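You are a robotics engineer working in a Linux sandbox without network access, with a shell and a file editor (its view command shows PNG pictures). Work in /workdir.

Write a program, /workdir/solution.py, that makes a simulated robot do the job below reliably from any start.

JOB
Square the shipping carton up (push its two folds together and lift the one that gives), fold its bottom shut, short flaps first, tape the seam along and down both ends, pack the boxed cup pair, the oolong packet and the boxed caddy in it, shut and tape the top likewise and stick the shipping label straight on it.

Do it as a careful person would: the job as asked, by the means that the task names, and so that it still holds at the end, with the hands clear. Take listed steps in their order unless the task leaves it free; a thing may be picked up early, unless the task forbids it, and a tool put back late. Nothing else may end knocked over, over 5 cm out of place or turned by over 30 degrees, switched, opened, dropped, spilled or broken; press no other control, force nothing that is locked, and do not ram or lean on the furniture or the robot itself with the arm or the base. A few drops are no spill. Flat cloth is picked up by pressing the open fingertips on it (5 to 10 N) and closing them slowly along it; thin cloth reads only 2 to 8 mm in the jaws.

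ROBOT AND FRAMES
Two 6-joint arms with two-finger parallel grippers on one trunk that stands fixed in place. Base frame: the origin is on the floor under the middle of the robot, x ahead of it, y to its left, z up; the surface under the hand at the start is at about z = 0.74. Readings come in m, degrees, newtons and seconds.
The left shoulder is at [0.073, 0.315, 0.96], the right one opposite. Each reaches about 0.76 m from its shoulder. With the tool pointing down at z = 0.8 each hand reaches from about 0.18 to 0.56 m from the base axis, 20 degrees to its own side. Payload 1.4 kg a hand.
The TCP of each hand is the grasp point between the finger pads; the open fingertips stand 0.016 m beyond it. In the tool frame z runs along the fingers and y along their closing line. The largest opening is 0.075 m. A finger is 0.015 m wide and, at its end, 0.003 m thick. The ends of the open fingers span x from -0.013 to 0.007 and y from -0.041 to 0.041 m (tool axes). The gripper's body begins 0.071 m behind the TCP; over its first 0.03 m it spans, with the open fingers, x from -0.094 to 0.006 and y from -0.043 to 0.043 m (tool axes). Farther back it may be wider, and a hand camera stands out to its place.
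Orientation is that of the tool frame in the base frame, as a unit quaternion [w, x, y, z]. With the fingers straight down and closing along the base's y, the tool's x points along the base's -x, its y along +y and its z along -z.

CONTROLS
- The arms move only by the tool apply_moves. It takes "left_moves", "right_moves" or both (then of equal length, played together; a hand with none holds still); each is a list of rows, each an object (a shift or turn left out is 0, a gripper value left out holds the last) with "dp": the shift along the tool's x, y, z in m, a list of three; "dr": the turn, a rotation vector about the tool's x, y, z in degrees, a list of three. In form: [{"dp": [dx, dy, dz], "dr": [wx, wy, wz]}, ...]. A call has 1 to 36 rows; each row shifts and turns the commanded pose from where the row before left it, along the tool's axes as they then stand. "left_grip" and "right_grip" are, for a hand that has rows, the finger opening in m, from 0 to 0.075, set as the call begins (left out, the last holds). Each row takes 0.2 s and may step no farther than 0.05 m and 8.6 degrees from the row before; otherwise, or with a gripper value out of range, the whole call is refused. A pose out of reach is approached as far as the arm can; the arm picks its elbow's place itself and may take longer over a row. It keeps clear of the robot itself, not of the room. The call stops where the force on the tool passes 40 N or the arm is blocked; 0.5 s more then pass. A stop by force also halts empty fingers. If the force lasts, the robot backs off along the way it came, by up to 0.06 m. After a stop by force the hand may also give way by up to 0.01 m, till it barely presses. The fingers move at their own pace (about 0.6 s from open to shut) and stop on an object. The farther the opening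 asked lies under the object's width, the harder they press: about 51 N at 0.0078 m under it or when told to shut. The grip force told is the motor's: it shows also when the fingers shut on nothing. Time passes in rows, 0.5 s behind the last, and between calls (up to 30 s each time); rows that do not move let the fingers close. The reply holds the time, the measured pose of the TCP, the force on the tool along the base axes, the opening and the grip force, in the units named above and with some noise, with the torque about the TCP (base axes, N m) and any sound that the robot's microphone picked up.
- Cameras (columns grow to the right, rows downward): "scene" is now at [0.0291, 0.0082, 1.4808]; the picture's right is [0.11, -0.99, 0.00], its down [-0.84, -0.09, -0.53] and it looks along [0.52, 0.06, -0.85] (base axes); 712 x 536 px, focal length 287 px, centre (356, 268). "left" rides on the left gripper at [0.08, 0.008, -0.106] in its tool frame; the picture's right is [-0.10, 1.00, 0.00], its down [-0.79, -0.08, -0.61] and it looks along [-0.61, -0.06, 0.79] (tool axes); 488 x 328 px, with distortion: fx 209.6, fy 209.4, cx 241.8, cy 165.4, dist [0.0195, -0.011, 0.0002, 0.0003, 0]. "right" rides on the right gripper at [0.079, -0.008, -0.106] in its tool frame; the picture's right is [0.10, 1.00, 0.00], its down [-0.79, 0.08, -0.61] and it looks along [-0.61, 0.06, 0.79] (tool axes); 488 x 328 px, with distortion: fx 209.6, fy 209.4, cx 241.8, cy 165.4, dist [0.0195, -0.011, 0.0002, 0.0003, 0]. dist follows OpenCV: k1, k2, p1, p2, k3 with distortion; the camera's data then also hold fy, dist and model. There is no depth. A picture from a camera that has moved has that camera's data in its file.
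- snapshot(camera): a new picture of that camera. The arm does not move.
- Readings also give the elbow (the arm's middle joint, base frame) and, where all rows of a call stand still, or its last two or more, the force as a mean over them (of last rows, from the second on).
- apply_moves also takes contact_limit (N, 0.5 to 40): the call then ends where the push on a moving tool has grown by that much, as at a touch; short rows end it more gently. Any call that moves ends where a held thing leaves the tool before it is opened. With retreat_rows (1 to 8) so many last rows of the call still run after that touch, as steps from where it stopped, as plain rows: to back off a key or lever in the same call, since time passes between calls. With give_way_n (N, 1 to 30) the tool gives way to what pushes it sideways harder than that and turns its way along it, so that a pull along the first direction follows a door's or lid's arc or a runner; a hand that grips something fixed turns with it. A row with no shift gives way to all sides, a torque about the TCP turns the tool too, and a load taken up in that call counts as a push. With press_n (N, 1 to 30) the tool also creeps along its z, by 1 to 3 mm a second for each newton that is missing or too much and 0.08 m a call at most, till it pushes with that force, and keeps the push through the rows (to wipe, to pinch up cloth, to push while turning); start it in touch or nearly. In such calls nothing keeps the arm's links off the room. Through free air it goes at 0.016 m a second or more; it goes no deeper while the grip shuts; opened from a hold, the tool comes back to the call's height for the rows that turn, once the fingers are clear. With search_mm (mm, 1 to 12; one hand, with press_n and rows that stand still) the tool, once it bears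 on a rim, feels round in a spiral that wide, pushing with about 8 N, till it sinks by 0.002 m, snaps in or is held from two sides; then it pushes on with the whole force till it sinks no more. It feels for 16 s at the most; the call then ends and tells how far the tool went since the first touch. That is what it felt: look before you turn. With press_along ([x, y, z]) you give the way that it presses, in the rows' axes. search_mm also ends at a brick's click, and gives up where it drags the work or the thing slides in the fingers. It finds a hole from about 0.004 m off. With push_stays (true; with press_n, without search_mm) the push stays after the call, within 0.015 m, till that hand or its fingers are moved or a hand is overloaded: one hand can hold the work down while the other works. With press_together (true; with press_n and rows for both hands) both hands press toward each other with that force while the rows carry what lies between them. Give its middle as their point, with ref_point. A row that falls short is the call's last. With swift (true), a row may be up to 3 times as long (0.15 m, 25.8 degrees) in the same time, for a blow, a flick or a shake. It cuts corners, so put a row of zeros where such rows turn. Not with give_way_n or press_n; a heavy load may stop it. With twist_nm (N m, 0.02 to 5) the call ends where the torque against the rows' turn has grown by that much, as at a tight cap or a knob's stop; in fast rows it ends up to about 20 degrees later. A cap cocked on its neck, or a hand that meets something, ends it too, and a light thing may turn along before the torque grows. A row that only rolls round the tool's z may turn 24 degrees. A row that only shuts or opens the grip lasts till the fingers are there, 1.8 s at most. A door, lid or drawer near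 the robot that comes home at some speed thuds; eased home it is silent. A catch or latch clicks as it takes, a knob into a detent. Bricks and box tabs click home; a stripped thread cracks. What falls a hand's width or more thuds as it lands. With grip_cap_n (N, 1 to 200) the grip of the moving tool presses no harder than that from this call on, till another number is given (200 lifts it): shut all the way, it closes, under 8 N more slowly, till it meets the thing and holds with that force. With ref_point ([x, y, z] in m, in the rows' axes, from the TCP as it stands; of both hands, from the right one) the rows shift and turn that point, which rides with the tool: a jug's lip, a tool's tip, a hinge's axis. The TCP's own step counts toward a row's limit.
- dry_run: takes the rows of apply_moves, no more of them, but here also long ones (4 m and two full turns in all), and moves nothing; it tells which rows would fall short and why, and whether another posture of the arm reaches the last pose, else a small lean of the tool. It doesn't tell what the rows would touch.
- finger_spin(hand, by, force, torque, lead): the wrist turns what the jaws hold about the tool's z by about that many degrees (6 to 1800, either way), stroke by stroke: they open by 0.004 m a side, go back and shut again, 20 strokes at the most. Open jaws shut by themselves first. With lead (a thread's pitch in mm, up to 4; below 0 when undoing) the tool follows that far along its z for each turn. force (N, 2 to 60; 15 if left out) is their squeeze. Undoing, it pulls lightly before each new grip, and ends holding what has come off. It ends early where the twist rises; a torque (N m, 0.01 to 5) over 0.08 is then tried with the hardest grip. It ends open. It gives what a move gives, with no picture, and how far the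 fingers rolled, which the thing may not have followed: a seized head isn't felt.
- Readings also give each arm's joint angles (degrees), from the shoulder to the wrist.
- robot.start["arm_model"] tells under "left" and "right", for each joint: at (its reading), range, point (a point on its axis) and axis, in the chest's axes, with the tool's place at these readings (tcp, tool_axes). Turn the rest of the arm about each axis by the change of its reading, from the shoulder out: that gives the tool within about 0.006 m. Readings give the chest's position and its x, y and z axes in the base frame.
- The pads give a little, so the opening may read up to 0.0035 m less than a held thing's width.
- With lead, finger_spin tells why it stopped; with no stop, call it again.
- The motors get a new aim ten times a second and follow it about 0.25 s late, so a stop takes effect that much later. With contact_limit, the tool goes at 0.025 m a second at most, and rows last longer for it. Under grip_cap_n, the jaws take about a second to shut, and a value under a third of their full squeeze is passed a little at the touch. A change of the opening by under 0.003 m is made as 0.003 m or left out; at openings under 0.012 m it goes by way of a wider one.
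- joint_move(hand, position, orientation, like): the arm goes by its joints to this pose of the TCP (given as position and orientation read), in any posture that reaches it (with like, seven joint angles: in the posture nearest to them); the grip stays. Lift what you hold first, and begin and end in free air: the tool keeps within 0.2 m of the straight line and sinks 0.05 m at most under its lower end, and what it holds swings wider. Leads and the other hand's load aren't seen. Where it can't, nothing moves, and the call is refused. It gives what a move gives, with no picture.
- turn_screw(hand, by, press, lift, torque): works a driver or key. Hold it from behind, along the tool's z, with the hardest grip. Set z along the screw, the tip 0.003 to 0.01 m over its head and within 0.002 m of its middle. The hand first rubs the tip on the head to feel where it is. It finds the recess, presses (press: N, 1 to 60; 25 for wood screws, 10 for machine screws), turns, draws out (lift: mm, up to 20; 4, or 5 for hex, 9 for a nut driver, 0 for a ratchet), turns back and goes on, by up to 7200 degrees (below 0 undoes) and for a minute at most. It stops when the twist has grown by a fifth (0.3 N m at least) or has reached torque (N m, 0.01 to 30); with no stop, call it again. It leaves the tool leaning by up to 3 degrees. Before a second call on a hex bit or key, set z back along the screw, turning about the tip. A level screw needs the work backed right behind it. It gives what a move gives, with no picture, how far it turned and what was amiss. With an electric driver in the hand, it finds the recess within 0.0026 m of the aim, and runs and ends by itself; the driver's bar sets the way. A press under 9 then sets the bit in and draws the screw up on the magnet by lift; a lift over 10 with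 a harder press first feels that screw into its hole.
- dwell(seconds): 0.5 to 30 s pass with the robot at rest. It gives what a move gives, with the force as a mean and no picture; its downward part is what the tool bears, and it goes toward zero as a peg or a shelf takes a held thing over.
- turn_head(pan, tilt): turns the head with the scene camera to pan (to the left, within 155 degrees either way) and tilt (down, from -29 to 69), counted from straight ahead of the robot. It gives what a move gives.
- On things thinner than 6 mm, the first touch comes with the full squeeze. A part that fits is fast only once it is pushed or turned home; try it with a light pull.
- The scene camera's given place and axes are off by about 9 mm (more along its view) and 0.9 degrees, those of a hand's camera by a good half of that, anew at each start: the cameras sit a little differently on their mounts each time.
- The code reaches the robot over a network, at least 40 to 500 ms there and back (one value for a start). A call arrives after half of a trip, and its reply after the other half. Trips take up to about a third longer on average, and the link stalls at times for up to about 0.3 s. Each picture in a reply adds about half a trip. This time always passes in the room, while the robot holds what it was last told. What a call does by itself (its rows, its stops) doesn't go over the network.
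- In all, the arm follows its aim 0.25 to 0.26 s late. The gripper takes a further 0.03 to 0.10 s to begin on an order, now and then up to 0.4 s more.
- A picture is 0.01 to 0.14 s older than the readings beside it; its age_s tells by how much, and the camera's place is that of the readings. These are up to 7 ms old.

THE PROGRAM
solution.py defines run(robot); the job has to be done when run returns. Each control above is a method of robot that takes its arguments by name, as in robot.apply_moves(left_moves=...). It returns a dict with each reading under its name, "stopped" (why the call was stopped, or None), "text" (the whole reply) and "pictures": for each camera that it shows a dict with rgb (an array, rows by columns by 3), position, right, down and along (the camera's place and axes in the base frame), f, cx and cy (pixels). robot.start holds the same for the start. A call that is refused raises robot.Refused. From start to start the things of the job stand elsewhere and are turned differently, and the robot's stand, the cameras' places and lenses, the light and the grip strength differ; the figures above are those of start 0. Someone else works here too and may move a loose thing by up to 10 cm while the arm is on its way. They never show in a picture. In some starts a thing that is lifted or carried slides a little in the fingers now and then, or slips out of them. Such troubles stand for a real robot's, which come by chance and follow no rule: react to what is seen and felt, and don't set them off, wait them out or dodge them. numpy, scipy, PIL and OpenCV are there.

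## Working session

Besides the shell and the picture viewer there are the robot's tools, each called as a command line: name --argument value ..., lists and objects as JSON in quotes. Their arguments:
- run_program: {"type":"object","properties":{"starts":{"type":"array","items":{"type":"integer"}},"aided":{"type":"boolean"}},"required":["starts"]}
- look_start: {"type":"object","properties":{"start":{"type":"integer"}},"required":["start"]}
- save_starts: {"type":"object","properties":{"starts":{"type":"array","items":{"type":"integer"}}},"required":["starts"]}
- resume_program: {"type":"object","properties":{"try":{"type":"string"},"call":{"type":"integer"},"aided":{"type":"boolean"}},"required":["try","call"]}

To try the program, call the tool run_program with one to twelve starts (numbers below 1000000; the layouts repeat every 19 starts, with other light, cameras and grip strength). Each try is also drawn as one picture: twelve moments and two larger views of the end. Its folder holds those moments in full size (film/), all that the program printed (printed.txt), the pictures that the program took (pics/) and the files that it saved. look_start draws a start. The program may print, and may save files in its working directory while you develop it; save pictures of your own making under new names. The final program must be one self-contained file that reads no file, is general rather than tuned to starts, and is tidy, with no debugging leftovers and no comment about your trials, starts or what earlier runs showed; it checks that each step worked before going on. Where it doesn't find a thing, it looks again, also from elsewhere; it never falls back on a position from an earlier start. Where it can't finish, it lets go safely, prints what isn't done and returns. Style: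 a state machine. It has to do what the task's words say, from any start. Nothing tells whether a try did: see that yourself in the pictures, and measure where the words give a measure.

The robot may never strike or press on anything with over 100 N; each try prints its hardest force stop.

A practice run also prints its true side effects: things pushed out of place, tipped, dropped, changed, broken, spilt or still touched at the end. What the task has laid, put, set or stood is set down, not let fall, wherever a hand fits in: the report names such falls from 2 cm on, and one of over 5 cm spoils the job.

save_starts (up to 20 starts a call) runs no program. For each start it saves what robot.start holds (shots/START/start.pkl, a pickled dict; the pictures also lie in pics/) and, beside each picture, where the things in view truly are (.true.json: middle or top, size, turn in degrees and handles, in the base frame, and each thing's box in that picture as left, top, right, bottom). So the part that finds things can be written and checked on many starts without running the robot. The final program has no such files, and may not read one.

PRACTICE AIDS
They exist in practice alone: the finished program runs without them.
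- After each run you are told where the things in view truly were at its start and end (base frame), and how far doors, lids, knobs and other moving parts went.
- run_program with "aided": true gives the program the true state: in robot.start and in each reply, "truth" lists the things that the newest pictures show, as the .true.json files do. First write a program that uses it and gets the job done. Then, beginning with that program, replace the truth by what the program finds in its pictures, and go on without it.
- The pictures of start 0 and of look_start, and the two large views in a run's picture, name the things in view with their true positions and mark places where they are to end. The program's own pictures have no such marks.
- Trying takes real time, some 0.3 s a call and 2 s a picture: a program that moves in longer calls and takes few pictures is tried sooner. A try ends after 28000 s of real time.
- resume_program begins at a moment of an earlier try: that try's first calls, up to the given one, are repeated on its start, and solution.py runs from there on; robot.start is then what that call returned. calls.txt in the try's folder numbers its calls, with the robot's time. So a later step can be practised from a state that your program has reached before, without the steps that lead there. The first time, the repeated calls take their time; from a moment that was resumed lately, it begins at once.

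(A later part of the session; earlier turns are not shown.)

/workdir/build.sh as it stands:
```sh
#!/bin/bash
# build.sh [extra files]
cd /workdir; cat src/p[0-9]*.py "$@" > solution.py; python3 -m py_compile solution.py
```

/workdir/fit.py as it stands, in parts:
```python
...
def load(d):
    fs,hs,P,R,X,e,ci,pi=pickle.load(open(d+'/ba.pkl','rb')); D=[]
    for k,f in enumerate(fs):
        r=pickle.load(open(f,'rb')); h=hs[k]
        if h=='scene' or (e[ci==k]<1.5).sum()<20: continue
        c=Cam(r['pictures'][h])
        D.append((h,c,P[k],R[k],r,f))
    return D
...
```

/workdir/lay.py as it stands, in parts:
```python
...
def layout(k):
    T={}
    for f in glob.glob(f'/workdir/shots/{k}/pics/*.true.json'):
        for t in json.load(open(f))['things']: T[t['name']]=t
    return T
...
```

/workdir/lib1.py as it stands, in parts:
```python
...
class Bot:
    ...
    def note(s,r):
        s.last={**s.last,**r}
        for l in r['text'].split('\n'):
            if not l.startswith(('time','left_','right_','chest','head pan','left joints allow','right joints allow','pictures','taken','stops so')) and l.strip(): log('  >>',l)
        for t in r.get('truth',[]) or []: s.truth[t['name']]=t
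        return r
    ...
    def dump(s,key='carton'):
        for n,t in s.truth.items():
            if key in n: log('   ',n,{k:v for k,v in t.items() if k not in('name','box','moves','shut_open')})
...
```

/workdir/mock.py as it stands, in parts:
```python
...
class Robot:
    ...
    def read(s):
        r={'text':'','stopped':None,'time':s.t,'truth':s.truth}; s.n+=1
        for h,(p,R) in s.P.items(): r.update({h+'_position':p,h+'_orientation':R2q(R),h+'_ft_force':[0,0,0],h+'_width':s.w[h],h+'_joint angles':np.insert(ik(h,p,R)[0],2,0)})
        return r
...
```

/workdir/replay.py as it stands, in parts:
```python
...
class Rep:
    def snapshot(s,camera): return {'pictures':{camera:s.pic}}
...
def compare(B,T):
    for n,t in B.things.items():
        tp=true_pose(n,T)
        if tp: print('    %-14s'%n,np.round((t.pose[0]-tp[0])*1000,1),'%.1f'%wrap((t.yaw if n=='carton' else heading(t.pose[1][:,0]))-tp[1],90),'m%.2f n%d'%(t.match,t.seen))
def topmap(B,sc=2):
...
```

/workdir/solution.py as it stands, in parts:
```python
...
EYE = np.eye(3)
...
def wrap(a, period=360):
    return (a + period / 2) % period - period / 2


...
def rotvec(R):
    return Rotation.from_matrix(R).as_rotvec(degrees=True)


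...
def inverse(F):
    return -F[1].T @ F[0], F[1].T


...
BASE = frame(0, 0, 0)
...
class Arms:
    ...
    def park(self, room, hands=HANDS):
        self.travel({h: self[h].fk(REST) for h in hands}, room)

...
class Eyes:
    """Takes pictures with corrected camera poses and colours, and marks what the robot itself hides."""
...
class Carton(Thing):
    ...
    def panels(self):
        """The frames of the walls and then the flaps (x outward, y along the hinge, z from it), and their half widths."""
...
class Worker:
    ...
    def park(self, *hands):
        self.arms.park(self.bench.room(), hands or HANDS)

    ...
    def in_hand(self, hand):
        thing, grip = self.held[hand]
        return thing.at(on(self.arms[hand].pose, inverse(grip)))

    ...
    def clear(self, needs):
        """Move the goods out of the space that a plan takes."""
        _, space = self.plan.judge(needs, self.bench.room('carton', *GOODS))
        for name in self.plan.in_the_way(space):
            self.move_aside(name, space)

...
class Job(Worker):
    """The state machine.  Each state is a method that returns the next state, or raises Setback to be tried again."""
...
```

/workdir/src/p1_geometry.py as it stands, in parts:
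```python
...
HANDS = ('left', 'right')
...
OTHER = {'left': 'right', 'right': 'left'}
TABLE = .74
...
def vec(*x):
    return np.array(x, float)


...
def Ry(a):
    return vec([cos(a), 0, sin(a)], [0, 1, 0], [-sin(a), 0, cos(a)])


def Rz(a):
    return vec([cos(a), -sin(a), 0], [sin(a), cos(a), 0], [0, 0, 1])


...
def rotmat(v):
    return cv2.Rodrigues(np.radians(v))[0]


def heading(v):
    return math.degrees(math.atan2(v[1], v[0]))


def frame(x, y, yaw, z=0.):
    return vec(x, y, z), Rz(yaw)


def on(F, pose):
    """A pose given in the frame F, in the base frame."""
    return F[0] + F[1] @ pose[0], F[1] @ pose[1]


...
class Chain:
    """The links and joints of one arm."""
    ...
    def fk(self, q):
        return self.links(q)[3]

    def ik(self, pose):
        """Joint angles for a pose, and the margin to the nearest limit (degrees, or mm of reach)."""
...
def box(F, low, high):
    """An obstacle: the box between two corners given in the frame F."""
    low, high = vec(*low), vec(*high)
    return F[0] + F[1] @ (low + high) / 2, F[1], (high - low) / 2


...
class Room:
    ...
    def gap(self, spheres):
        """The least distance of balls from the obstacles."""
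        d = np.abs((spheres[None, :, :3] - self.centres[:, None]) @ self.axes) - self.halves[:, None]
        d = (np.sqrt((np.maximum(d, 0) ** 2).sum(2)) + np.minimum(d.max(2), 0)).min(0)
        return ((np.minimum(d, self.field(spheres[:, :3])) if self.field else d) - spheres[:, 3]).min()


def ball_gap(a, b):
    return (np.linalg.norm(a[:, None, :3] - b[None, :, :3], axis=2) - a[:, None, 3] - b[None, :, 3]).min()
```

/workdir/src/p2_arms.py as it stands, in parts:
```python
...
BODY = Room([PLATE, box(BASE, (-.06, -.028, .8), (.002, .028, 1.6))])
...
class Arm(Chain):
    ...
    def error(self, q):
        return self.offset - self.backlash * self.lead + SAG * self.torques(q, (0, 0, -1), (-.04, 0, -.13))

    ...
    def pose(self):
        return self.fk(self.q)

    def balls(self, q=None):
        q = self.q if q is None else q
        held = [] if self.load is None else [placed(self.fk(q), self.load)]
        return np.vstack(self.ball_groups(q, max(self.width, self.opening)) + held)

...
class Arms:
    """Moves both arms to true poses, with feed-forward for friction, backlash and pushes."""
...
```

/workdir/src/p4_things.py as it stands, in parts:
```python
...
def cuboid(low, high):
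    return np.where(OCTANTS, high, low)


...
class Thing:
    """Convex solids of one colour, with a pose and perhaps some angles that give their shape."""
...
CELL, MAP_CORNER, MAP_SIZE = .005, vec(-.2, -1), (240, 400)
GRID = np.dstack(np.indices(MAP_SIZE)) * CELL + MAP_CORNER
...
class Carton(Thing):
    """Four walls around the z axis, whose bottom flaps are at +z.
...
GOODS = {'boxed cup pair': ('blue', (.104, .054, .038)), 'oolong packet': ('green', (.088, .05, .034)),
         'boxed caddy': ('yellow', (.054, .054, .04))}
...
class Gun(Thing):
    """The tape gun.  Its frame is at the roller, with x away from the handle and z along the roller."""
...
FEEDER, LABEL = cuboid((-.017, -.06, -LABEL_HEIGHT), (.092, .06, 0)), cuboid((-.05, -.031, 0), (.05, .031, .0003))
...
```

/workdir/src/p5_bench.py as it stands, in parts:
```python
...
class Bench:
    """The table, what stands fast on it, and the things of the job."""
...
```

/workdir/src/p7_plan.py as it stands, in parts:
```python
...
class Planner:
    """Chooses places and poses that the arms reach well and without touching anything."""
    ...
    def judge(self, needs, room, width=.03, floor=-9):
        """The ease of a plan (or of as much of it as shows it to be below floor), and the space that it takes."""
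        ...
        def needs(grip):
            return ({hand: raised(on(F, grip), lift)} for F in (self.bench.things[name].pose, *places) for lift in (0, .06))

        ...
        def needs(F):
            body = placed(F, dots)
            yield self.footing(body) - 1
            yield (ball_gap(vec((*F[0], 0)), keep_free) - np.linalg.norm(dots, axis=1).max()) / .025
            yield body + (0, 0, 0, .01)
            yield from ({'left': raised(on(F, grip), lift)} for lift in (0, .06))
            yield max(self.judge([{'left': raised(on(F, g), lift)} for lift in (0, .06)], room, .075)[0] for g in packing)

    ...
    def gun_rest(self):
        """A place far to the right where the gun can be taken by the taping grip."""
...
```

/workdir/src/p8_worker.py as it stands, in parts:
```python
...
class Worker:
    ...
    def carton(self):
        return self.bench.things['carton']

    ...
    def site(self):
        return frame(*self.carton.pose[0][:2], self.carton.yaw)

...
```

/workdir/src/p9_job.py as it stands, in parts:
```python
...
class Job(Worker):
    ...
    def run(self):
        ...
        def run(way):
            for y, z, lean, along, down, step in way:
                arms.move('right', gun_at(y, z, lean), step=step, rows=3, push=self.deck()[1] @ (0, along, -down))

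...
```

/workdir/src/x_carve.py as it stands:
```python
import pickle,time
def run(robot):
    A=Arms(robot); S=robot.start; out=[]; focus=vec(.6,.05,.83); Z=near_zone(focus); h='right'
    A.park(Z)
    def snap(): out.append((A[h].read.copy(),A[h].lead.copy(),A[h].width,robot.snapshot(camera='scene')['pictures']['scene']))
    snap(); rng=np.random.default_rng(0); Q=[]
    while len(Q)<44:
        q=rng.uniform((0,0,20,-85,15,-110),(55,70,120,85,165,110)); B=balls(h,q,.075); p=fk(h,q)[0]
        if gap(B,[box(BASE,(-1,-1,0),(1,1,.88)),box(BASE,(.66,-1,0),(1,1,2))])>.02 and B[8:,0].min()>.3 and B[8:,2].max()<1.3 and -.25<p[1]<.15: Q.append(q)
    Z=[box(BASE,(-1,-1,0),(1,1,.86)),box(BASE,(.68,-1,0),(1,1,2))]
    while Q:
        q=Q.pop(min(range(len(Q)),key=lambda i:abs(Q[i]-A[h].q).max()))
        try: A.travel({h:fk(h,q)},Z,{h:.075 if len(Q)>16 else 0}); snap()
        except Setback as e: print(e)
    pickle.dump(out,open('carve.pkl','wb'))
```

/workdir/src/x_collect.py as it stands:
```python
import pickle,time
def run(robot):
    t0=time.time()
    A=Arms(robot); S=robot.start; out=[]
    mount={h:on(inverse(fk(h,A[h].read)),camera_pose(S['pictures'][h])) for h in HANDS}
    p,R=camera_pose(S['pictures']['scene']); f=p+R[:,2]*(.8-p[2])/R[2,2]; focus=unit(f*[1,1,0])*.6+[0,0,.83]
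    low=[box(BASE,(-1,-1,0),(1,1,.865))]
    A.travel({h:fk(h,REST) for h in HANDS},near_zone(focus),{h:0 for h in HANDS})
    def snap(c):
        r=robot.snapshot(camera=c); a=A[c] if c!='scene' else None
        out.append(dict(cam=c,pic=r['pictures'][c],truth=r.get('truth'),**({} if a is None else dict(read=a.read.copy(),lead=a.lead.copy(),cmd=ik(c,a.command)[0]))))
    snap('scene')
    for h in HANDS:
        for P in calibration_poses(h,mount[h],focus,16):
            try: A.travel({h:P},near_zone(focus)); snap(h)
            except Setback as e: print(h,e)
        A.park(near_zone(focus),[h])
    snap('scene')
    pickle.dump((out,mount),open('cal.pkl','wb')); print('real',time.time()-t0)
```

```bash
cd /workdir && cat > mock2.py <<'E'
exec(open('/workdir/lay.py').read().split("if __name__")[0])
import traceback
class Mock:
    class Refused(Exception): pass
    def __init__(s,start):
        s.start=pickle.load(open(f'/workdir/shots/{start}/start.pkl','rb')); s.r={k:v for k,v in s.start.items() if k not in('pictures','arm_model')}
        s.cmd={h:Chain(h).fk(np.delete(s.start[h+'_joint angles'],2)) for h in HANDS}; s.calls=0; s.pics=0; s.r['text']=''; s.r['stopped']=None; s.said=set()
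    def apply_moves(s,**k):
        s.calls+=1; n=set(); J=s.job
        for h in HANDS:
            rows=k.get(h+'_moves')
            if h+'_grip' in k: assert rows and 0<=k[h+'_grip']<=.075; s.r[h+'_width']=k[h+'_grip'] if k[h+'_grip'] or 'grip_cap_n' not in k else .03
            if not rows: continue
            n.add(len(rows)); assert 0<len(rows)<=36; a=J.arms[h]
            for r in rows:
                assert np.linalg.norm(r['dp'])<=.05 and np.linalg.norm(r['dr'])<=8.6
                s.cmd[h]=on(s.cmd[h],(np.array(r['dp']),rotmat(r['dr'])))
            q=a.ik(a.aim)[0]; s.r[h+'_joint angles']=list(np.insert(q-a.error(q),2,0))
        assert len(n)==1; s.r['time']+=.2*n.pop()+.8
        return dict(s.r)
    def dwell(s,seconds): s.r['time']+=seconds; s.calls+=1; return dict(s.r)
def mock_bench(k):
    T=layout(k); B=Bench.__new__(Bench); L=vec(*T['shipping label']['centre']) if 'shipping label' in T else {0:vec(.63,-.34,.815),3:vec(.58,-.24,.815)}[k]
    B.things={}
    g=T.get('red tape gun',dict(centre=[L[0]-.2,L[1]+.05,.769],yaw=0)); B.things['tape gun']=Gun(on(frame(*g['centre'][:2],g['yaw'],.769),frame(.1415,-.0505,0)))
    for n,(tint,size) in GOODS.items():
        size=vec(*size); B.things[n]=Thing(n,tint,frame(*T[n]['centre'][:2],T[n]['yaw'],TABLE+size[2]/2),[cuboid(-size/2,size/2)])
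    c=T.get('shipping carton',dict(centre=[.32,-.03,.74],yaw=-90)); psi=c['yaw']+90; p=vec(*c['centre'])+Rz(psi)@vec(0,-.07,0)
    B.things['carton']=Carton((vec(p[0],p[1],.746),Rz(psi)@Ry(-90)))
    F=frame(L[0],L[1],0,.815); B.things['label feeder']=Thing('label feeder','dark',F,[FEEDER])
    B.fixed=[box(F,(.11,-2,-1),(.3,2,1)),box((vec(L[0]-.02,L[1],TABLE),Ry(18)),(-.003,.2,0),(.05,.66,.31)),box((vec(L[0]-.02,L[1],TABLE),Ry(18)),(-.003,.8,0),(.05,1.3,.31))]
    B.inside=np.minimum(np.minimum(GRID[...,0]-L[0]+.38,GRID[...,1]-L[1]+.1),L[0]-GRID[...,0])
    cl=(B.inside<0)&(abs(GRID[...,1])>.5)|((GRID[...,1]>L[1]+.82)&(GRID[...,0]<L[0]-.1)&(B.inside>.03))
    B.free=ndimage.distance_transform_edt(~cl)*CELL
    return B
V=int(os.environ.get('V',0))
class MJ(Job):
    def views(s,*h): s.arms.robot.pics+=1+len(h); return []
    def see(s,*a): return True
    def check_hold(s,*a): s.views(*a)
    def survey(s):
        s.bench=s.B; s.plan=Planner(s.eyes,s.bench); s.gun_home,s.gun_rest=s.bench.things['tape gun'].pose,s.plan.gun_rest(); s.say('rest',s.gun_rest[0],round(heading(s.gun_rest[1][:,0]))); return 'square'
    def say(s,*a):
        if V: print('  ',s.state,*a)
    def prepare(s,needs,yaws):
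        t=time.time(); super().prepare(needs,yaws); e=s.plan.judge(needs(s.site),s.bench.room('carton',*GOODS))[0]
        s.log.append('%s(%.2f,%.2f,%d)%.1f'%(needs.__name__[:4],*s.site[0][:2],round(s.carton.yaw),e)); s.say(s.log[-1],round(time.time()-t,1))
    def slide(s,site): s.log.append('>'); super().slide(site)
    def move_aside(s,name,f): s.log.append('['+name[-4:]+']'); super().move_aside(name,f); s.say(name,s.bench.things[name].pose[0])
_play=Arms.play
def play(s,paths,*a,**k):
    J=s.robot.job
    if J.bench:
        room=J.bench.room('carton'); name=[f.name for f in traceback.extract_stack() if f.name not in('go','move','play','stay','settle','<module>','run','travel','park')][-1]
        for i in range(0,len(next(iter(paths.values()))),2):
            B={h:s[h].balls(s[h].ik(paths[h][i] if h in paths else s[h].aim)[0]) for h in HANDS}
            for h in paths:
                for what,g in(('room',room.gap(B[h])),('body',BODY.gap(B[h][5:])),('arm',ball_gap(B[h],B[OTHER[h]])),('joint',s[h].ik(paths[h][i])[1]/1000)):
                    key=(J.state,name,h[0],what)
                    if g<0 and not(name in('take','put') and what=='room' and g>-.012): J.hits[key]=min(J.hits.get(key,0),round(g*1000))
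    return _play(s,paths,*a,**k)
Arms.play=play
if __name__=='__main__':
    for st in map(int,sys.argv[1:]):
        t=time.time(); m=Mock(st); J=m.job=MJ(m); J.B=mock_bench(st); J.log=[]; J.hits={}; J.TRIES=1
        try: J.run()
        except Exception: traceback.print_exc()
        print(st,' '.join(J.log),'| calls',m.calls,'pics',m.pics,'sim',round(m.r['time']),'cpu',round(time.time()-t)); print('    ',' '.join('%s:%d'%('/'.join(k),v) for k,v in J.hits.items()))
E
V=1 python3 mock2.py 2
```

```text
   survey rest [ 0.395 -0.453  0.769] -57
   square oolong packet [0.34  0.275 0.757]
   square squa(0.45,0.04,0)1.1 0.4
   fold_bottom grip(0.45,0.11,0)1.3 0.1
   fold_bottom fold(0.45,0.06,0)1.3 0.1
   tape_bottom tapi(0.44,-0.02,50)1.3 0.4
   pack grip(0.47,0.03,0)1.3 0.3
   pack grip(0.47,0.03,0)0.9 0.1
   pack pack(0.39,0.07,-20)1.1 0.1
   pack boxed cup pair [0.365 0.4   0.759]
   pack pack(0.39,0.07,-20)1.1 0.1
   pack oolong packet [0.34  0.4   0.757]
   pack pack(0.39,0.07,-20)1.1 0.1
   pack boxed caddy [0.34 0.4  0.76]
   fold_top fold(0.39,0.09,0)1.3 0.3
   tape_top tapi(0.45,-0.08,50)1.3 0.5
   label labe(0.45,-0.08,5)1.3 0.2
the carton is packed, taped and labelled
2 [cket] squa(0.45,0.04,0)1.1 grip(0.45,0.11,0)1.3 fold(0.45,0.06,0)1.3 > tapi(0.44,-0.02,50)1.3 > grip(0.47,0.03,0)1.3 grip(0.47,0.03,0)0.9 pack(0.39,0.07,-20)1.1 [pair] pack(0.39,0.07,-20)1.1 [cket] pack(0.39,0.07,-20)1.1 [addy] > fold(0.39,0.09,0)1.3 > tapi(0.45,-0.08,50)1.3 > labe(0.45,-0.08,5)1.3 | calls 450 pics 180 sim 1105 cpu 10
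     square/put/l/room:-13 pack/put/l/room:-14
```

```bash
cd /workdir && sed -i "s/g>-.012/g>-.018/" mock2.py && (python3 mock2.py 0 1 3 4 5 6 8 9 10 > tmp/m1.txt 2>&1 & python3 mock2.py 11 12 13 14 15 16 17 18 > tmp/m2.txt 2>&1; wait; cat tmp/m1.txt tmp/m2.txt | grep -v "^the carton is\|^not done\|^ *$")
```

```text
0 [pair] > squa(0.39,0.07,8)1.3 grip(0.38,0.14,8)1.3 fold(0.39,0.10,8)1.3 > tapi(0.42,-0.02,50)1.3 > grip(0.44,0.04,0)1.3 grip(0.44,0.04,0)0.9 [cket] pack(0.39,0.07,-20)1.1 pack(0.39,0.07,-20)1.1 pack(0.39,0.07,-20)1.1 > fold(0.39,0.09,0)1.3 > tapi(0.45,-0.08,50)1.3 > labe(0.45,-0.08,5)1.3 | calls 434 pics 168 sim 1089 cpu 9
1 [cket] squa(0.44,-0.07,14)1.0 grip(0.43,-0.01,14)1.1 fold(0.42,-0.00,0)1.3 > tapi(0.47,-0.03,50)1.3 > grip(0.50,-0.00,0)1.3 [pair] grip(0.48,0.01,10)1.3 [pair] [cket] > pack(0.45,0.15,-20)1.3 [pair] pack(0.45,0.15,-20)1.3 [cket] pack(0.45,0.15,-20)1.3 [addy] > fold(0.42,0.10,0)1.3 > tapi(0.47,-0.08,50)1.3 > labe(0.45,-0.08,5)1.3 | calls 504 pics 208 sim 1222 cpu 10
3 [cket] > [cket] squa(0.39,0.10,0)1.1 grip(0.39,0.17,0)1.1 fold(0.39,0.10,8)1.3 > tapi(0.41,-0.06,50)1.3 > grip(0.42,-0.05,20)1.3 > grip(0.38,0.13,0)1.3 pack(0.38,0.13,-10)1.3 pack(0.38,0.13,-10)1.3 pack(0.38,0.13,-10)1.3 [addy] > fold(0.41,0.10,0)1.3 > tapi(0.41,0.01,50)1.0 > labe(0.41,0.04,5)1.3 | calls 451 pics 180 sim 1125 cpu 10
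     square/slide/l/body:-2 tape_top/tape_seam/r/arm:-3
4 > squa(0.47,-0.00,8)1.0 grip(0.46,0.06,8)1.3 fold(0.48,0.06,0)1.3 > tapi(0.51,0.04,60)1.3 > grip(0.51,0.04,0)1.3 [pair] grip(0.48,0.04,0)0.9 [cket] > pack(0.50,0.19,-20)1.3 [pair] pack(0.50,0.19,-20)1.3 [cket] pack(0.50,0.19,-20)1.3 [addy] > fold(0.50,0.13,8)1.3 > tapi(0.51,-0.05,50)1.3 > labe(0.50,-0.03,5)1.3 | calls 491 pics 196 sim 1206 cpu 9
     pack/pack_good/l/joint:0
5 [pair] > squa(0.42,0.07,0)1.2 grip(0.42,0.14,0)1.3 fold(0.42,0.06,0)1.3 > tapi(0.47,-0.03,50)1.3 > grip(0.48,-0.03,10)1.3 grip(0.48,-0.03,10)1.0 pack(0.42,0.12,-10)1.0 pack(0.42,0.12,-10)1.0 [cket] pack(0.42,0.12,-10)1.0 [addy] > fold(0.42,0.10,0)1.3 > tapi(0.47,-0.00,50)1.3 > labe(0.47,-0.00,5)1.3 | calls 445 pics 176 sim 1105 cpu 8
     pack/approach/l/room:-1 pack/take/l/room:-23
6 [pair] [cket] squa(0.32,-0.10,-4)1.1 grip(0.33,-0.03,-4)1.3 fold(0.35,-0.00,0)1.3 > tapi(0.35,-0.18,30)1.1 > grip(0.35,-0.14,0)1.3 grip(0.35,-0.14,0)1.3 [pair] [addy] pack(0.39,0.06,-20)1.0 pack(0.39,0.06,-20)1.0 pack(0.39,0.06,-20)1.0 > fold(0.39,0.06,0)1.3 > tapi(0.35,-0.11,30)0.9 > labe(0.35,-0.11,5)1.3 | calls 444 pics 180 sim 1121 cpu 11
     tape_top/tape_seam/r/arm:-1
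8 [pair] [cket] > squa(0.38,0.07,8)1.3 grip(0.37,0.14,8)1.3 fold(0.36,0.06,0)1.3 > tapi(0.41,-0.08,50)1.3 > grip(0.44,-0.09,10)1.3 grip(0.42,0.07,0)1.1 [cket] pack(0.38,0.13,-10)1.3 pack(0.38,0.13,-10)1.3 pack(0.38,0.13,-10)1.3 > fold(0.38,0.09,0)1.3 > tapi(0.42,-0.06,40)1.2 > labe(0.42,-0.03,5)1.3 | calls 440 pics 176 sim 1109 cpu 9
     tape_top/tape_seam/r/arm:0
9 [pair] [cket] squa(0.43,-0.09,8)1.0 grip(0.42,-0.02,8)1.3 fold(0.42,-0.02,0)1.3 > tapi(0.42,-0.02,50)1.3 > grip(0.42,-0.02,0)1.3 [pair] grip(0.42,-0.02,0)1.2 [pair] [cket] [addy] pack(0.41,0.07,-20)1.0 [pair] pack(0.41,0.07,-20)1.0 pack(0.41,0.07,-20)1.0 [addy] > fold(0.41,0.06,0)1.3 > tapi(0.44,-0.09,40)1.3 > labe(0.44,-0.09,5)1.3 | calls 502 pics 212 sim 1211 cpu 10
     pack/approach/l/joint:-1 pack/take/l/joint:-1
10 [pair] [cket] > squa(0.44,0.06,0)1.3 grip(0.44,0.12,0)1.3 fold(0.44,0.06,0)1.3 > tapi(0.47,-0.03,50)1.3 > grip(0.47,-0.03,10)1.3 [cket] grip(0.47,-0.03,10)1.1 [pair] pack(0.42,0.12,-10)1.0 [pair] pack(0.42,0.12,-10)1.0 pack(0.42,0.12,-10)1.0 [addy] > fold(0.42,0.10,0)1.3 > tapi(0.47,-0.02,50)1.3 > labe(0.47,-0.02,5)1.3 | calls 485 pics 200 sim 1181 cpu 9
11 [pair] [addy] squa(0.37,0.04,1)1.2 grip(0.37,0.11,1)1.3 fold(0.38,0.06,0)1.3 > tapi(0.41,-0.06,50)1.3 > grip(0.36,0.03,0)1.3 > grip(0.39,0.07,0)1.3 pack(0.39,0.09,-20)1.2 pack(0.39,0.09,-20)1.2 [cket] pack(0.39,0.09,-20)1.2 > fold(0.39,0.09,0)1.3 > tapi(0.42,-0.06,40)1.2 > labe(0.41,-0.03,5)1.3 | calls 441 pics 176 sim 1094 cpu 9
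     tape_top/tape_seam/r/arm:0
squaring the carton: there is no free way for the arm
12  | calls 19 pics 9 sim 38 cpu 3
     square/take/r/body:-2 square/back_off/r/body:-2 square/put/r/body:-3
squaring the carton: a pose is out of the left arm's reach
13 [pair] [cket] | calls 33 pics 18 sim 75 cpu 2
     square/approach/l/body:-13 square/approach/l/joint:-3
14 [cket] > squa(0.39,0.10,0)1.1 grip(0.39,0.17,0)1.1 fold(0.39,0.10,8)1.3 > tapi(0.41,-0.06,50)1.3 > grip(0.42,-0.05,20)1.3 > grip(0.41,0.13,0)1.3 pack(0.38,0.13,-10)1.3 pack(0.38,0.13,-10)1.3 pack(0.38,0.13,-10)1.3 [addy] > fold(0.39,0.10,0)1.3 > tapi(0.41,0.01,50)1.0 > labe(0.41,0.01,5)1.3 | calls 438 pics 172 sim 1108 cpu 10
     square/slide/l/body:-11 tape_top/tape_seam/r/arm:-3
15 [pair] [cket] > squa(0.38,0.12,8)1.2 grip(0.37,0.18,8)1.3 fold(0.38,0.06,0)1.3 > tapi(0.42,-0.02,50)1.3 > grip(0.41,0.10,0)1.3 > grip(0.48,0.15,0)1.3 pack(0.38,0.13,-10)1.3 pack(0.38,0.13,-10)1.3 pack(0.38,0.13,-10)1.3 > fold(0.39,0.13,8)1.3 > tapi(0.44,-0.00,50)1.3 > labe(0.45,0.01,5)1.3 | calls 440 pics 172 sim 1099 cpu 8
16 [cket] [addy] > squa(0.36,0.04,0)1.2 grip(0.36,0.11,0)1.3 fold(0.36,0.06,0)1.3 > tapi(0.38,-0.12,40)1.1 > grip(0.36,0.03,0)1.3 > grip(0.38,0.07,0)1.3 pack(0.38,0.10,-10)1.1 pack(0.38,0.10,-10)1.1 pack(0.38,0.10,-10)1.1 > fold(0.38,0.10,8)1.3 > tapi(0.38,-0.05,40)1.0 > labe(0.38,-0.05,5)1.3 | calls 441 pics 172 sim 1107 cpu 9
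     square/take/r/room:-18 square/put/r/room:-24 square/slide/r/body:-14 tape_top/tape_seam/r/arm:-1 tidy/take/r/room:-18 tidy/put/r/room:-24
17 [cket] [addy] > squa(0.41,0.07,0)1.3 grip(0.41,0.14,0)1.3 fold(0.41,0.06,0)1.3 > tapi(0.41,-0.09,40)1.3 > grip(0.44,-0.11,10)1.3 grip(0.42,0.06,0)1.1 [addy] pack(0.38,0.12,-10)1.2 [pair] pack(0.38,0.12,-10)1.2 pack(0.38,0.12,-10)1.2 > fold(0.38,0.09,0)1.3 > tapi(0.42,-0.12,40)1.2 > labe(0.42,-0.08,5)1.3 | calls 456 pics 184 sim 1130 cpu 10
     tape_bottom/tape_seam/r/arm:-4
18 [pair] > squa(0.38,0.06,8)1.3 grip(0.37,0.12,8)1.3 fold(0.36,0.06,0)1.3 > tapi(0.39,-0.09,40)1.3 > grip(0.36,0.03,0)1.3 > grip(0.38,0.06,0)1.3 [cket] pack(0.38,0.12,-10)1.2 pack(0.38,0.12,-10)1.2 pack(0.38,0.12,-10)1.2 > fold(0.38,0.09,0)1.3 > tapi(0.42,-0.12,40)1.2 > labe(0.42,-0.05,5)1.3 | calls 441 pics 172 sim 1125 cpu 9
```

```bash
cd /workdir && ls runs/059_start2/pics | head -5; ls runs/059_start2/pics | wc -l; tail -5 runs/059_start2/calls.txt | cut -c1-200; df -h /workdir | tail -1; du -sh runs; cat mk.sh; python3 - <<'E'
import pickle
r=pickle.load(open('/workdir/runs/055_start2/p_s.pkl','rb'))
for t in r['truth']:
    if 'carton' in t['name'] or 'label' in t['name']: print({k:v for k,v in t.items() if k!='box'})
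E
```

```text
694_left.json
694_left.png
696_scene.json
696_scene.png
700_right.json
58
672 904.5 s apply_moves
673 906.9 s apply_moves
674 907.0 s snapshot
675 907.0 s snapshot
676 907.2 s snapshot
/dev/vda        252G  4.2G   77G   6% /
2.7G	runs
#!/bin/bash
# mk.sh eN.py [run mark]
cat lib0.py lib1.py lib2.py "$1" > solution.py
if [ -n "$2" ]; then d=$(ls -d runs/$2*); echo "SAVED='$(base64 -w0 $d/mark_$3.pkl)'" >> solution.py
python3 - <<P
t=[float(l.split()[1]) for l in open('$d/marks.txt') if l.split()[0]=='$3'][-1]
c=[l.split() for l in open('$d/calls.txt') if l[0].isdigit()]
print('$d',t,[x for x in c if abs(float(x[1])-t)<.15])
P
fi
python3 -m py_compile solution.py
{'name': 'shipping carton', 'centre': [0.461, 0.088, 0.79], 'size': [0.2, 0.096, 0.004], 'yaw': -83.0, 'tilt': 90, 'foot_top_z': [0.742, 0.838]}
{'name': 'shipping label', 'centre': [0.628, -0.335, 0.815], 'size': [0.062, 0.1, 0.0], 'yaw': -90.0, 'tilt': 0, 'foot_top_z': [0.814, 0.816]}
{'name': 'shipping carton right top flap', 'centre': [0.397, 0.01, 0.835], 'handles': [[0.393, 0.037, 0.836]], 'moves': 'turns', 'axis': [-0.99, -0.17, 0.0], 'pivot': [0.403, -0.025, 0.834], 'now': 88.7, 'shut_open': [90.0, 0.0]}
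{'name': 'shipping carton back top flap', 'centre': [0.348, 0.068, 0.86], 'handles': [[0.369, 0.07, 0.876]], 'moves': 'turns', 'axis': [-0.12, 0.99, 0.0], 'pivot': [0.32, 0.064, 0.838], 'now': 52.8, 'shut_open': [90.0, 0.0]}
{'name': 'shipping carton right wall', 'centre': [0.403, -0.025, 0.79], 'moves': 'turns', 'axis': [0.0, 0.0, -1.0], 'pivot': [0.472, -0.011, 0.79], 'now': 87.3, 'shut_open': [90.0, 0.0]}
{'name': 'shipping carton front top flap', 'centre': [0.433, 0.085, 0.86], 'handles': [[0.412, 0.082, 0.876]], 'moves': 'turns', 'axis': [0.12, -0.99, 0.0], 'pivot': [0.461, 0.088, 0.838], 'now': 52.3, 'shut_open': [90.0, 0.0]}
{'name': 'shipping carton left top flap', 'centre': [0.384, 0.142, 0.835], 'handles': [[0.388, 0.115, 0.836]], 'moves': 'turns', 'axis': [0.99, 0.17, 0.0], 'pivot': [0.378, 0.177, 0.834], 'now': 88.7, 'shut_open': [90.0, 0.0]}
{'name': 'shipping carton back wall', 'centre': [0.32, 0.064, 0.79], 'moves': 'turns', 'axis': [0.0, 0.0, -1.0], 'pivot': [0.334, -0.035, 0.79], 'now': 92.7, 'shut_open': [90.0, 0.0]}
{'name': 'shipping carton left wall', 'centre': [0.378, 0.177, 0.79], 'moves': 'turns', 'axis': [0.0, 0.0, -1.0], 'pivot': [0.309, 0.164, 0.79], 'now': 87.3, 'shut_open': [90.0, 0.0]}
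{'name': 'shipping carton right bottom flap', 'centre': [0.397, 0.01, 0.745], 'handles': [[0.415, 0.041, 0.745]], 'moves': 'turns', 'axis': [0.99, 0.17, 0.0], 'pivot': [0.403, -0.025, 0.746], 'now': 89.7, 'shut_open': [90.0, 0.0]}
{'name': 'shipping carton back bottom flap', 'centre': [0.355, 0.069, 0.742], 'handles': [[0.386, 0.04, 0.742]], 'moves': 'turns', 'axis': [0.12, -0.99, 0.0], 'pivot': [0.32, 0.064, 0.742], 'now': 90.0, 'shut_open': [90.0, 0.0]}
{'name': 'shipping carton left bottom flap', 'centre': [0.384, 0.142, 0.745], 'handles': [[0.366, 0.111, 0.745]], 'moves': 'turns', 'axis': [-0.99, -0.17, 0.0], 'pivot': [0.378, 0.177, 0.746], 'now': 89.7, 'shut_open': [90.0, 0.0]}
{'name': 'shipping carton front bottom flap', 'centre': [0.426, 0.084, 0.742], 'handles': [[0.395, 0.113, 0.742]], 'moves': 'turns', 'axis': [-0.12, 0.99, 0.0], 'pivot': [0.461, 0.088, 0.742], 'now': 90.0, 'shut_open': [90.0, 0.0]}
```

```bash
cd /workdir && rm -f src/x_carve.py src/x_collect.py && cat > src/x_dev.py <<'E'

# ======== development harness
import pickle, io, base64, zlib, traceback, sys, os, time as _time
np.set_printoptions(precision=3, suppress=True, linewidth=200)
G_ = globals()
class Pk(pickle.Pickler):
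    def persistent_id(s, o):
        if isinstance(o, type) and G_.get(o.__name__) is o and o.__module__ == Job.__module__: return o.__name__
        if isinstance(o, Spy): return 'SPY'
class Up(pickle.Unpickler):
    def persistent_load(s, n): return G_.get(n)
def dumps(o): f = io.BytesIO(); Pk(f, 4).dump(o); return zlib.compress(f.getvalue())
def loads(b): return Up(io.BytesIO(zlib.decompress(b))).load()
def log(*a): print('%d t%.0f' % (SPY.n, SPY.time), *a, file=LOG, flush=True)
def mm(v): return '[' + ' '.join('%.0f' % (x * 1000) for x in v) + ']'
def ii(v): return '[' + ' '.join('%.0f' % x for x in v) + ']'
def where():
    return '/'.join('%s:%d' % (f.name, f.lineno) if k == 0 else f.name for k, f in enumerate([f for f in traceback.extract_stack()[::-1] if f.lineno < DEV_LINE and f.filename == where.__code__.co_filename and f.name not in
        ('go', 'move', 'play', 'stay', 'send', 'run', 'travel', 'park', 'settle', '<module>')][:2]))
DEV_LINE = Pk.persistent_id.__code__.co_firstlineno - 8
class Spy:
    def __init__(s, robot, n):
        s.r, s.n, s.time, s.truth, s.start, s.Refused, s.gauge, s.last = robot, n, robot.start['time'], {}, robot.start, robot.Refused, BASE, robot.start
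    def __getattr__(s, name):
        def call(**k):
            s.n += 1; r = getattr(s.r, name)(**k); s.time = r.get('time', s.time)
            if name != 'snapshot': s.last = r
            for t in r.get('truth') or []: s.truth[t['name']] = t
            for l in r['text'].split('\n'):
                if l.strip() and not l.startswith(('time', 'left_', 'right_', 'chest', 'head pan', 'left joints allow', 'right joints allow', 'pictures', 'taken', 'stops so')): log('  >>', where(), l)
            return r
        return call
def true_point(p): return SPY.gauge[0] + SPY.gauge[1] @ vec(*p)
CN = ['shipping carton' + n for n in (' left wall', ' right wall', ' back wall', '')] + ['shipping carton %s %s flap' % (a, b) for b in ('bottom', 'top') for a in ('left', 'right', 'back', 'front')]
def pairs(t, T):
    """my points and the true ones"""
    if t.name == 'carton': return [(on(t.pose, F)[0], T[n]['centre']) for (F, _), n in zip(t.panels()[:4], CN) if n in T]
    if t.name == 'tape gun':
        g = T.get('red tape gun')
        return [(on(t.pose, (vec(-.1415, .0505, 0), EYE))[0], g['centre']), (on(t.pose, (vec(-.235, .0335, 0), EYE))[0], g['handles'][0])] if g else []
    return [(t.pose[0], T[t.name]['centre'])] if t.name in T else []
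def compare(t):
    T = SPY.truth; P = pairs(t, T); o = '%s at %s %.0f' % (t.name, mm(t.pose[0]), t.yaw); g = heading(SPY.gauge[1][:, 0])
    if t.name == 'carton': o += ' ' + ii(t.shape)
    if not P: return o
    o += ' | err ' + (' '.join(mm(a - true_point(b)) for a, b in P) if t.name == 'tape gun' else mm(np.mean([a - true_point(b) for a, b in P], 0)))
    if t.name == 'carton':
        ax = [T[n]['axis'] for n in CN[6:8] + CN[10:] if n in T]
        if ax: o += ' yaw %.1f' % wrap(t.yaw + 90 - heading(ax[0]) - g, 180)
        th = [T[n]['now'] if k < 2 else 180 - T[n]['now'] for k, n in enumerate(CN[:3]) if n in T]
        o += ' true [%s %s]' % ('%.0f' % th[0] if th else '?', ' '.join('%.0f' % T[n]['now'] if n in T else '?' for n in CN[4:]))
        if CN[3] in T: o += ' tilt %s' % T[CN[3]]['tilt']
    else:
        x = T['red tape gun' if t.name == 'tape gun' else t.name]; o += ' yaw %.0f tilt %s' % (wrap(t.yaw - x['yaw'] - g, 90), x['tilt'])
    return o
_look, _fit, _send = Eyes.look, fit, Arms.send
def look_(s, name='scene'):
    v = _look(s, name); v.call = SPY.n; return v
Eyes.look = look_
def light(v):
    w = copy.copy(v); w.rgb = None; w.tints = {}; w.hidden = np.packbits(v.hidden); return w
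def keep(tag, *o):
    open('fit_%04d_%s.z' % (SPY.n, tag), 'wb').write(dumps((o, dict(SPY.truth), SPY.gauge)))
def fit(thing, views, spread, others=(), reach=.02):
    out = _fit(thing, views, spread, others, reach)
    if sys._getframe(1).f_locals.get('self') is JOB:
        keep(thing.name.split()[-1], thing, [light(v) for v in views], spread, others, reach); SPY.fit = 'm%.2f n%d' % (out.match, out.seen)
    return out
def send_(s, rows, options):
    ok = _send(s, rows, options)
    if VERBOSE:
        log('    ', where(), ' '.join('%s%s e%s %s F%s w%.0f' % (h[0], mm(s[h].pose[0]), mm(s[h].pose[0] - s[h].aim[0]), ii(rotvec(s[h].pose[1] @ s[h].aim[1].T)), ii(SPY.last[h + '_ft_force']), s[h].width * 1000)
            for h in rows if len(rows[h]) == 0 or np.abs(rows[h][0][0] - rows[h][-1][0]).max() > 1e-6 or s[h].push.any()))
    w = where()
    if any(x in w for x in PEEK):
        SPY.truth.clear(); SPY.snapshot(camera='scene'); log('      peek', w, compare(JOB.carton), *[compare(JOB.in_hand(h)) for h in JOB.held])
    return ok
Arms.send = send_
class Stop(Exception): pass
class Dev(Job):
    def views(s, *h): SPY.truth.clear(); return super().views(*h)
    def see(s, name, views, *a, **k):
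        before = s.bench.things[name].pose[0]; ok = super().see(name, views, *a, **k); t = s.bench.things[name]
        if name == 'carton' or len(views) > 1 or not ok or np.linalg.norm(t.pose[0] - before) > .004: log('see' if ok else 'MISS', where(), SPY.fit, 'moved', mm(t.pose[0] - before), compare(t))
        return ok
    def find(s, name): super().find(name); log('found', compare(s.bench.things[name]))
    def check_hold(s, hand, *c):
        g = s.held[hand][1]; super().check_hold(hand, *c); d = on(inverse(g), s.held[hand][1]); log('hold', where(), SPY.fit, 'w%.0f' % (s.arms[hand].width * 1000), mm(d[0]), ii(rotvec(d[1])), compare(s.in_hand(hand)))
    def survey(s):
        t0 = _time.time(); n = super().survey(); P = [p for t in s.bench.things.values() for p in pairs(t, SPY.truth)]
        if P:
            a, b = (np.array(x) for x in zip(*P)); u, v = a - a.mean(0), b - b.mean(0); R = Rz(math.degrees(math.atan2((v[:, 0] * u[:, 1] - v[:, 1] * u[:, 0]).sum(), (u[:, :2] * v[:, :2]).sum())))
            SPY.gauge = (a.mean(0) - R @ b.mean(0)) * (1, 1, 0), R
        log('gauge', mm(true_point((.4, 0, 0)) - (.4, 0, 0)), '%.1f' % heading(SPY.gauge[1][:, 0]), 'offsets', *[np.round(s.arms[h].offset, 1) for h in HANDS], 'rest', mm(s.gun_rest[0]), round(heading(s.gun_rest[1][:, 0])))
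        for t in s.bench.things.values(): log('  ', compare(t), 'm%.2f' % t.match)
        return n
    def look_round(s):
        if not s.held:
            s.park(); open('ck_%04d.z' % SPY.n, 'wb').write(dumps((s.__dict__, SPY.gauge))); log('CHECK', s.state, s.turns, where())
            if STOP and eval(STOP, G_, {'s': s}): raise Stop
        super().look_round()
    def prepare(s, needs, yaws):
        super().prepare(needs, yaws); log('READY', needs.__name__, mm(s.site[0]), round(s.carton.yaw), 'ease %.1f' % s.plan.judge(needs(s.site), s.bench.room('carton', *GOODS))[0])
    def slide(s, site): log('slide to', mm(site[0]), round(heading(site[1][:, 0]))); super().slide(site)
    def back_off(s):
        log('SETBACK', s.state, sys.exc_info()[1])
        if sum(s.setbacks.values()) > MAX_SETBACKS: raise Stop
        super().back_off()
VERBOSE, PEEK, STOP, MAX_SETBACKS, SAVED, FIRST = 1, (), None, 99, None, 0
def run(robot):
    global SPY, LOG, JOB
    SPY, LOG = Spy(robot, FIRST), open('log.txt', 'w')
    if SAVED:
        JOB = Dev.__new__(Dev); JOB.__dict__, SPY.gauge = loads(base64.b64decode(SAVED)); JOB.setbacks.clear(); G_.get('after_load', lambda s: 0)(JOB)
    else: JOB = Dev(SPY)
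    try: JOB.run()
    except Stop: pass
    except Exception: log(traceback.format_exc()); print(traceback.format_exc()[-300:])
    log('END')
E
cat > dev.sh <<'E'
#!/bin/bash
# dev.sh "settings" [run call]
cd /workdir; ./build.sh src/x_dev.py; echo "$1" >> solution.py
if [ -n "$2" ]; then d=$(ls -d runs/$2*); f=$(printf "$d/ck_%04d.z" $3); echo "FIRST=$3; SAVED='$(base64 -w0 $f)'" >> solution.py; echo $d $3; fi
python3 -m py_compile solution.py
E
chmod +x dev.sh; ./dev.sh "MAX_SETBACKS=0; PEEK=('open_up','bend_to','roll:','fold_flaps:','slide:'); STOP='s.state==\"tape_bottom\"'"; head -3 runs/061_start4/calls.txt; ls runs/061_start4/pics | head -4
```

```text
1 6.6 s apply_moves
2 6.9 s snapshot
3 10.9 s apply_moves
000_left.json
000_left.png
000_right.json
000_right.png
```

run_program --starts '[2,17]' --aided true

```text
start 2: the program ran to its end; ended at 438 s after 286 calls; force stops 0; side effects: none; picture: runs/063_start2/film.png
truly, at the start (base frame, m): shipping carton middle [0.451, 0.109, 0.742], turned -90.0 degrees; boxed cup pair middle [0.312, 0.384, 0.759], turned -35.0 degrees; shipping carton inside top [0.408, 0.109, 0.813], turned -90.0 degrees; oolong packet middle [0.453, 0.318, 0.757], turned 132.0 degrees; boxed caddy middle [0.554, 0.417, 0.76], turned -129.0 degrees; shipping label middle [0.628, -0.335, 0.815], turned -90.0 degrees; shipping carton back bottom flap middle [0.366, -0.03, 0.751], turned to 0.0 degrees (shut 90.0, open 0.0); millstone lid middle [0.345, 0.51, 0.752], turned 90.0 degrees; shipping carton back wall middle [0.45, -0.031, 0.751], turned to 178.0 degrees (shut 90.0, open 0.0); shipping carton front bottom flap middle [0.367, 0.109, 0.742], turned to 0.0 degrees (shut 90.0, open 0.0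); millstone bowl middle [0.475, 0.524, 0.771], turned -30.0 degrees; shipping carton left bottom flap middle [0.371, 0.14, 0.748], turned to 0.0 degrees (shut 90.0, open 0.0); shipping carton left wall middle [0.451, 0.139, 0.748], turned to 2.0 degrees (shut 90.0, open 0.0); infuser basket middle [0.335, 0.6, 0.758], turned 90.0 degrees; shipping carton back top flap middle [0.534, -0.031, 0.751], turned to 0.0 degrees (shut 90.0, open 0.0); shipping carton left top flap middle [0.531, 0.139, 0.748], turned to 0.0 degrees (shut 90.0, open 0.0)
truly, at the end (base frame, m): shipping carton middle [0.369, 0.097, 0.859], turned -91.0 degrees; boxed cup pair middle [0.312, 0.384, 0.759], turned -35.0 degrees; oolong packet middle [0.473, 0.404, 0.757], turned 90.0 degrees; boxed caddy middle [0.554, 0.417, 0.76], turned -129.0 degrees; shipping label middle [0.628, -0.335, 0.815], turned -90.0 degrees; tasting cup middle [0.24, -0.5, 0.754], turned 90.0 degrees; tasting cup middle [0.32, -0.5, 0.754], turned 90.0 degrees; millstone lid middle [0.345, 0.51, 0.752], turned 90.0 degrees; tasting cup middle [0.24, -0.58, 0.754], turned 90.0 degrees; tasting cup middle [0.32, -0.58, 0.754], turned 90.0 degrees; red tape gun middle [0.376, -0.253, 0.769], turned -50.0 degrees; tasting cup middle [0.4, -0.5, 0.754], turned 90.0 degrees; infuser basket middle [0.335, 0.6, 0.758], turned 90.0 degrees; shipping carton left wall middle [0.444, 0.197, 0.859], turned to 89.9 degrees (shut 90.0, open 0.0); shipping carton left bottom flap middle [0.443, 0.161, 0.905], turned to 86.8 degrees (shut 90.0, open 0.0); tasting cup middle [0.4, -0.58, 0.754], turned 90.0 degrees
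truly, parts that move: shipping carton back bottom flap turns from 90 (shut) to 0 (open) degrees: 0 at the start, 0 to 87.1 on the way, 50.6 at the end; shipping carton back wall turns from 90 (shut) to 0 (open) degrees: 178 at the start, 45 to 178 on the way, 90.1 at the end; shipping carton front bottom flap turns from 90 (shut) to 0 (open) degrees: 0 at the start, 0 to 90.3 on the way, 50.9 at the end; shipping carton left bottom flap turns from 90 (shut) to 0 (open) degrees: 0 at the start, 0 to 106.3 on the way, 86.8 at the end; shipping carton left wall turns from 90 (shut) to 0 (open) degrees: 2 at the start, 2 to 135 on the way, 89.9 at the end; shipping carton back top flap turns from 90 (shut) to 0 (open) degrees: 0 at the start, 0 to 6.7 on the way, 6.7 at the end; shipping carton left top flap turns from 90 (shut) to 0 (open) degrees: 0 at the start, 0 to 1.9 on the way, 1.2 at the end; shipping carton front top flap turns from 90 (shut) to 0 (open) degrees: 0 at the start, -5 to 1.4 on the way, 0.7 at the end

start 17: the program ran to its end; ended at 178 s after 82 calls; force stops 0; side effects: none; picture: runs/063_start17/film.png
truly, at the start (base frame, m): shipping carton middle [0.385, 0.075, 0.742], turned -90.0 degrees; boxed cup pair middle [0.258, 0.332, 0.759], turned 117.0 degrees; shipping carton inside top [0.343, 0.075, 0.813], turned -90.0 degrees; oolong packet middle [0.493, 0.249, 0.757], turned 159.0 degrees; boxed caddy middle [0.468, 0.356, 0.76], turned -118.0 degrees; shipping label middle [0.578, -0.335, 0.815], turned -90.0 degrees; shipping carton back bottom flap middle [0.301, -0.065, 0.751], turned to 0.0 degrees (shut 90.0, open 0.0); shipping carton front bottom flap middle [0.301, 0.075, 0.742], turned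 to 0.0 degrees (shut 90.0, open 0.0); shipping carton back wall middle [0.385, -0.065, 0.751], turned to 178.0 degrees (shut 90.0, open 0.0); shipping carton left bottom flap middle [0.305, 0.105, 0.748], turned to 0.0 degrees (shut 90.0, open 0.0); shipping carton left wall middle [0.385, 0.105, 0.748], turned to 2.0 degrees (shut 90.0, open 0.0); shipping carton left top flap middle [0.465, 0.105, 0.748], turned to 0.0 degrees (shut 90.0, open 0.0); shipping carton back top flap middle [0.469, -0.065, 0.751], turned to 0.0 degrees (shut 90.0, open 0.0); shipping carton front top flap middle [0.469, 0.075, 0.742], turned to 0.0 degrees (shut 90.0, open 0.0); millstone lid middle [0.295, 0.51, 0.752], turned 90.0 degrees; millstone bowl middle [0.425, 0.524, 0.771], turned -30.0 degrees
truly, at the end (base frame, m): shipping carton middle [0.385, 0.075, 0.742], turned -90.0 degrees; boxed cup pair middle [0.258, 0.332, 0.759], turned 117.0 degrees; shipping carton inside top [0.343, 0.075, 0.813], turned -90.0 degrees; oolong packet middle [0.404, 0.266, 0.757], turned 160.0 degrees; boxed caddy middle [0.468, 0.356, 0.76], turned -118.0 degrees; shipping label middle [0.578, -0.335, 0.815], turned -90.0 degrees; shipping carton left top flap middle [0.465, 0.105, 0.748], turned to 0.0 degrees (shut 90.0, open 0.0); shipping carton left wall middle [0.385, 0.105, 0.748], turned to 2.0 degrees (shut 90.0, open 0.0); shipping carton front top flap middle [0.469, 0.075, 0.742], turned to 0.0 degrees (shut 90.0, open 0.0); carton leaflet middle [0.625, 0.055, 0.886], turned -90.0 degrees; shipping carton left bottom flap middle [0.305, 0.105, 0.748], turned to 0.0 degrees (shut 90.0, open 0.0); tasting cup middle [0.19, -0.5, 0.754], turned 90.0 degrees; tasting cup middle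 [0.27, -0.5, 0.754], turned 90.0 degrees; shipping carton front bottom flap middle [0.301, 0.075, 0.742], turned to 0.0 degrees (shut 90.0, open 0.0); tasting cup middle [0.35, -0.5, 0.754], turned 90.0 degrees; tasting cup middle [0.19, -0.58, 0.754], turned 90.0 degrees
truly, parts that move: shipping carton back bottom flap turns from 90 (shut) to 0 (open) degrees: 0 at the start, 0 to 0 on the way, 0 at the end; shipping carton front bottom flap turns from 90 (shut) to 0 (open) degrees: 0 at the start, 0 to 0 on the way, 0 at the end; shipping carton back wall turns from 90 (shut) to 0 (open) degrees: 178 at the start, 178 to 178 on the way, 178 at the end; shipping carton left bottom flap turns from 90 (shut) to 0 (open) degrees: 0 at the start, 0 to 0 on the way, 0 at the end; shipping carton left wall turns from 90 (shut) to 0 (open) degrees: 2 at the start, 2 to 2 on the way, 2 at the end; shipping carton left top flap turns from 90 (shut) to 0 (open) degrees: 0 at the start, 0 to 0 on the way, 0 at the end; shipping carton back top flap turns from 90 (shut) to 0 (open) degrees: 0 at the start, 0 to 0 on the way, 0 at the end; shipping carton front top flap turns from 90 (shut) to 0 (open) degrees: 0 at the start, 0 to 0 on the way, 0 at the end
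squaring the carton: the oolong packet is not where it was
```

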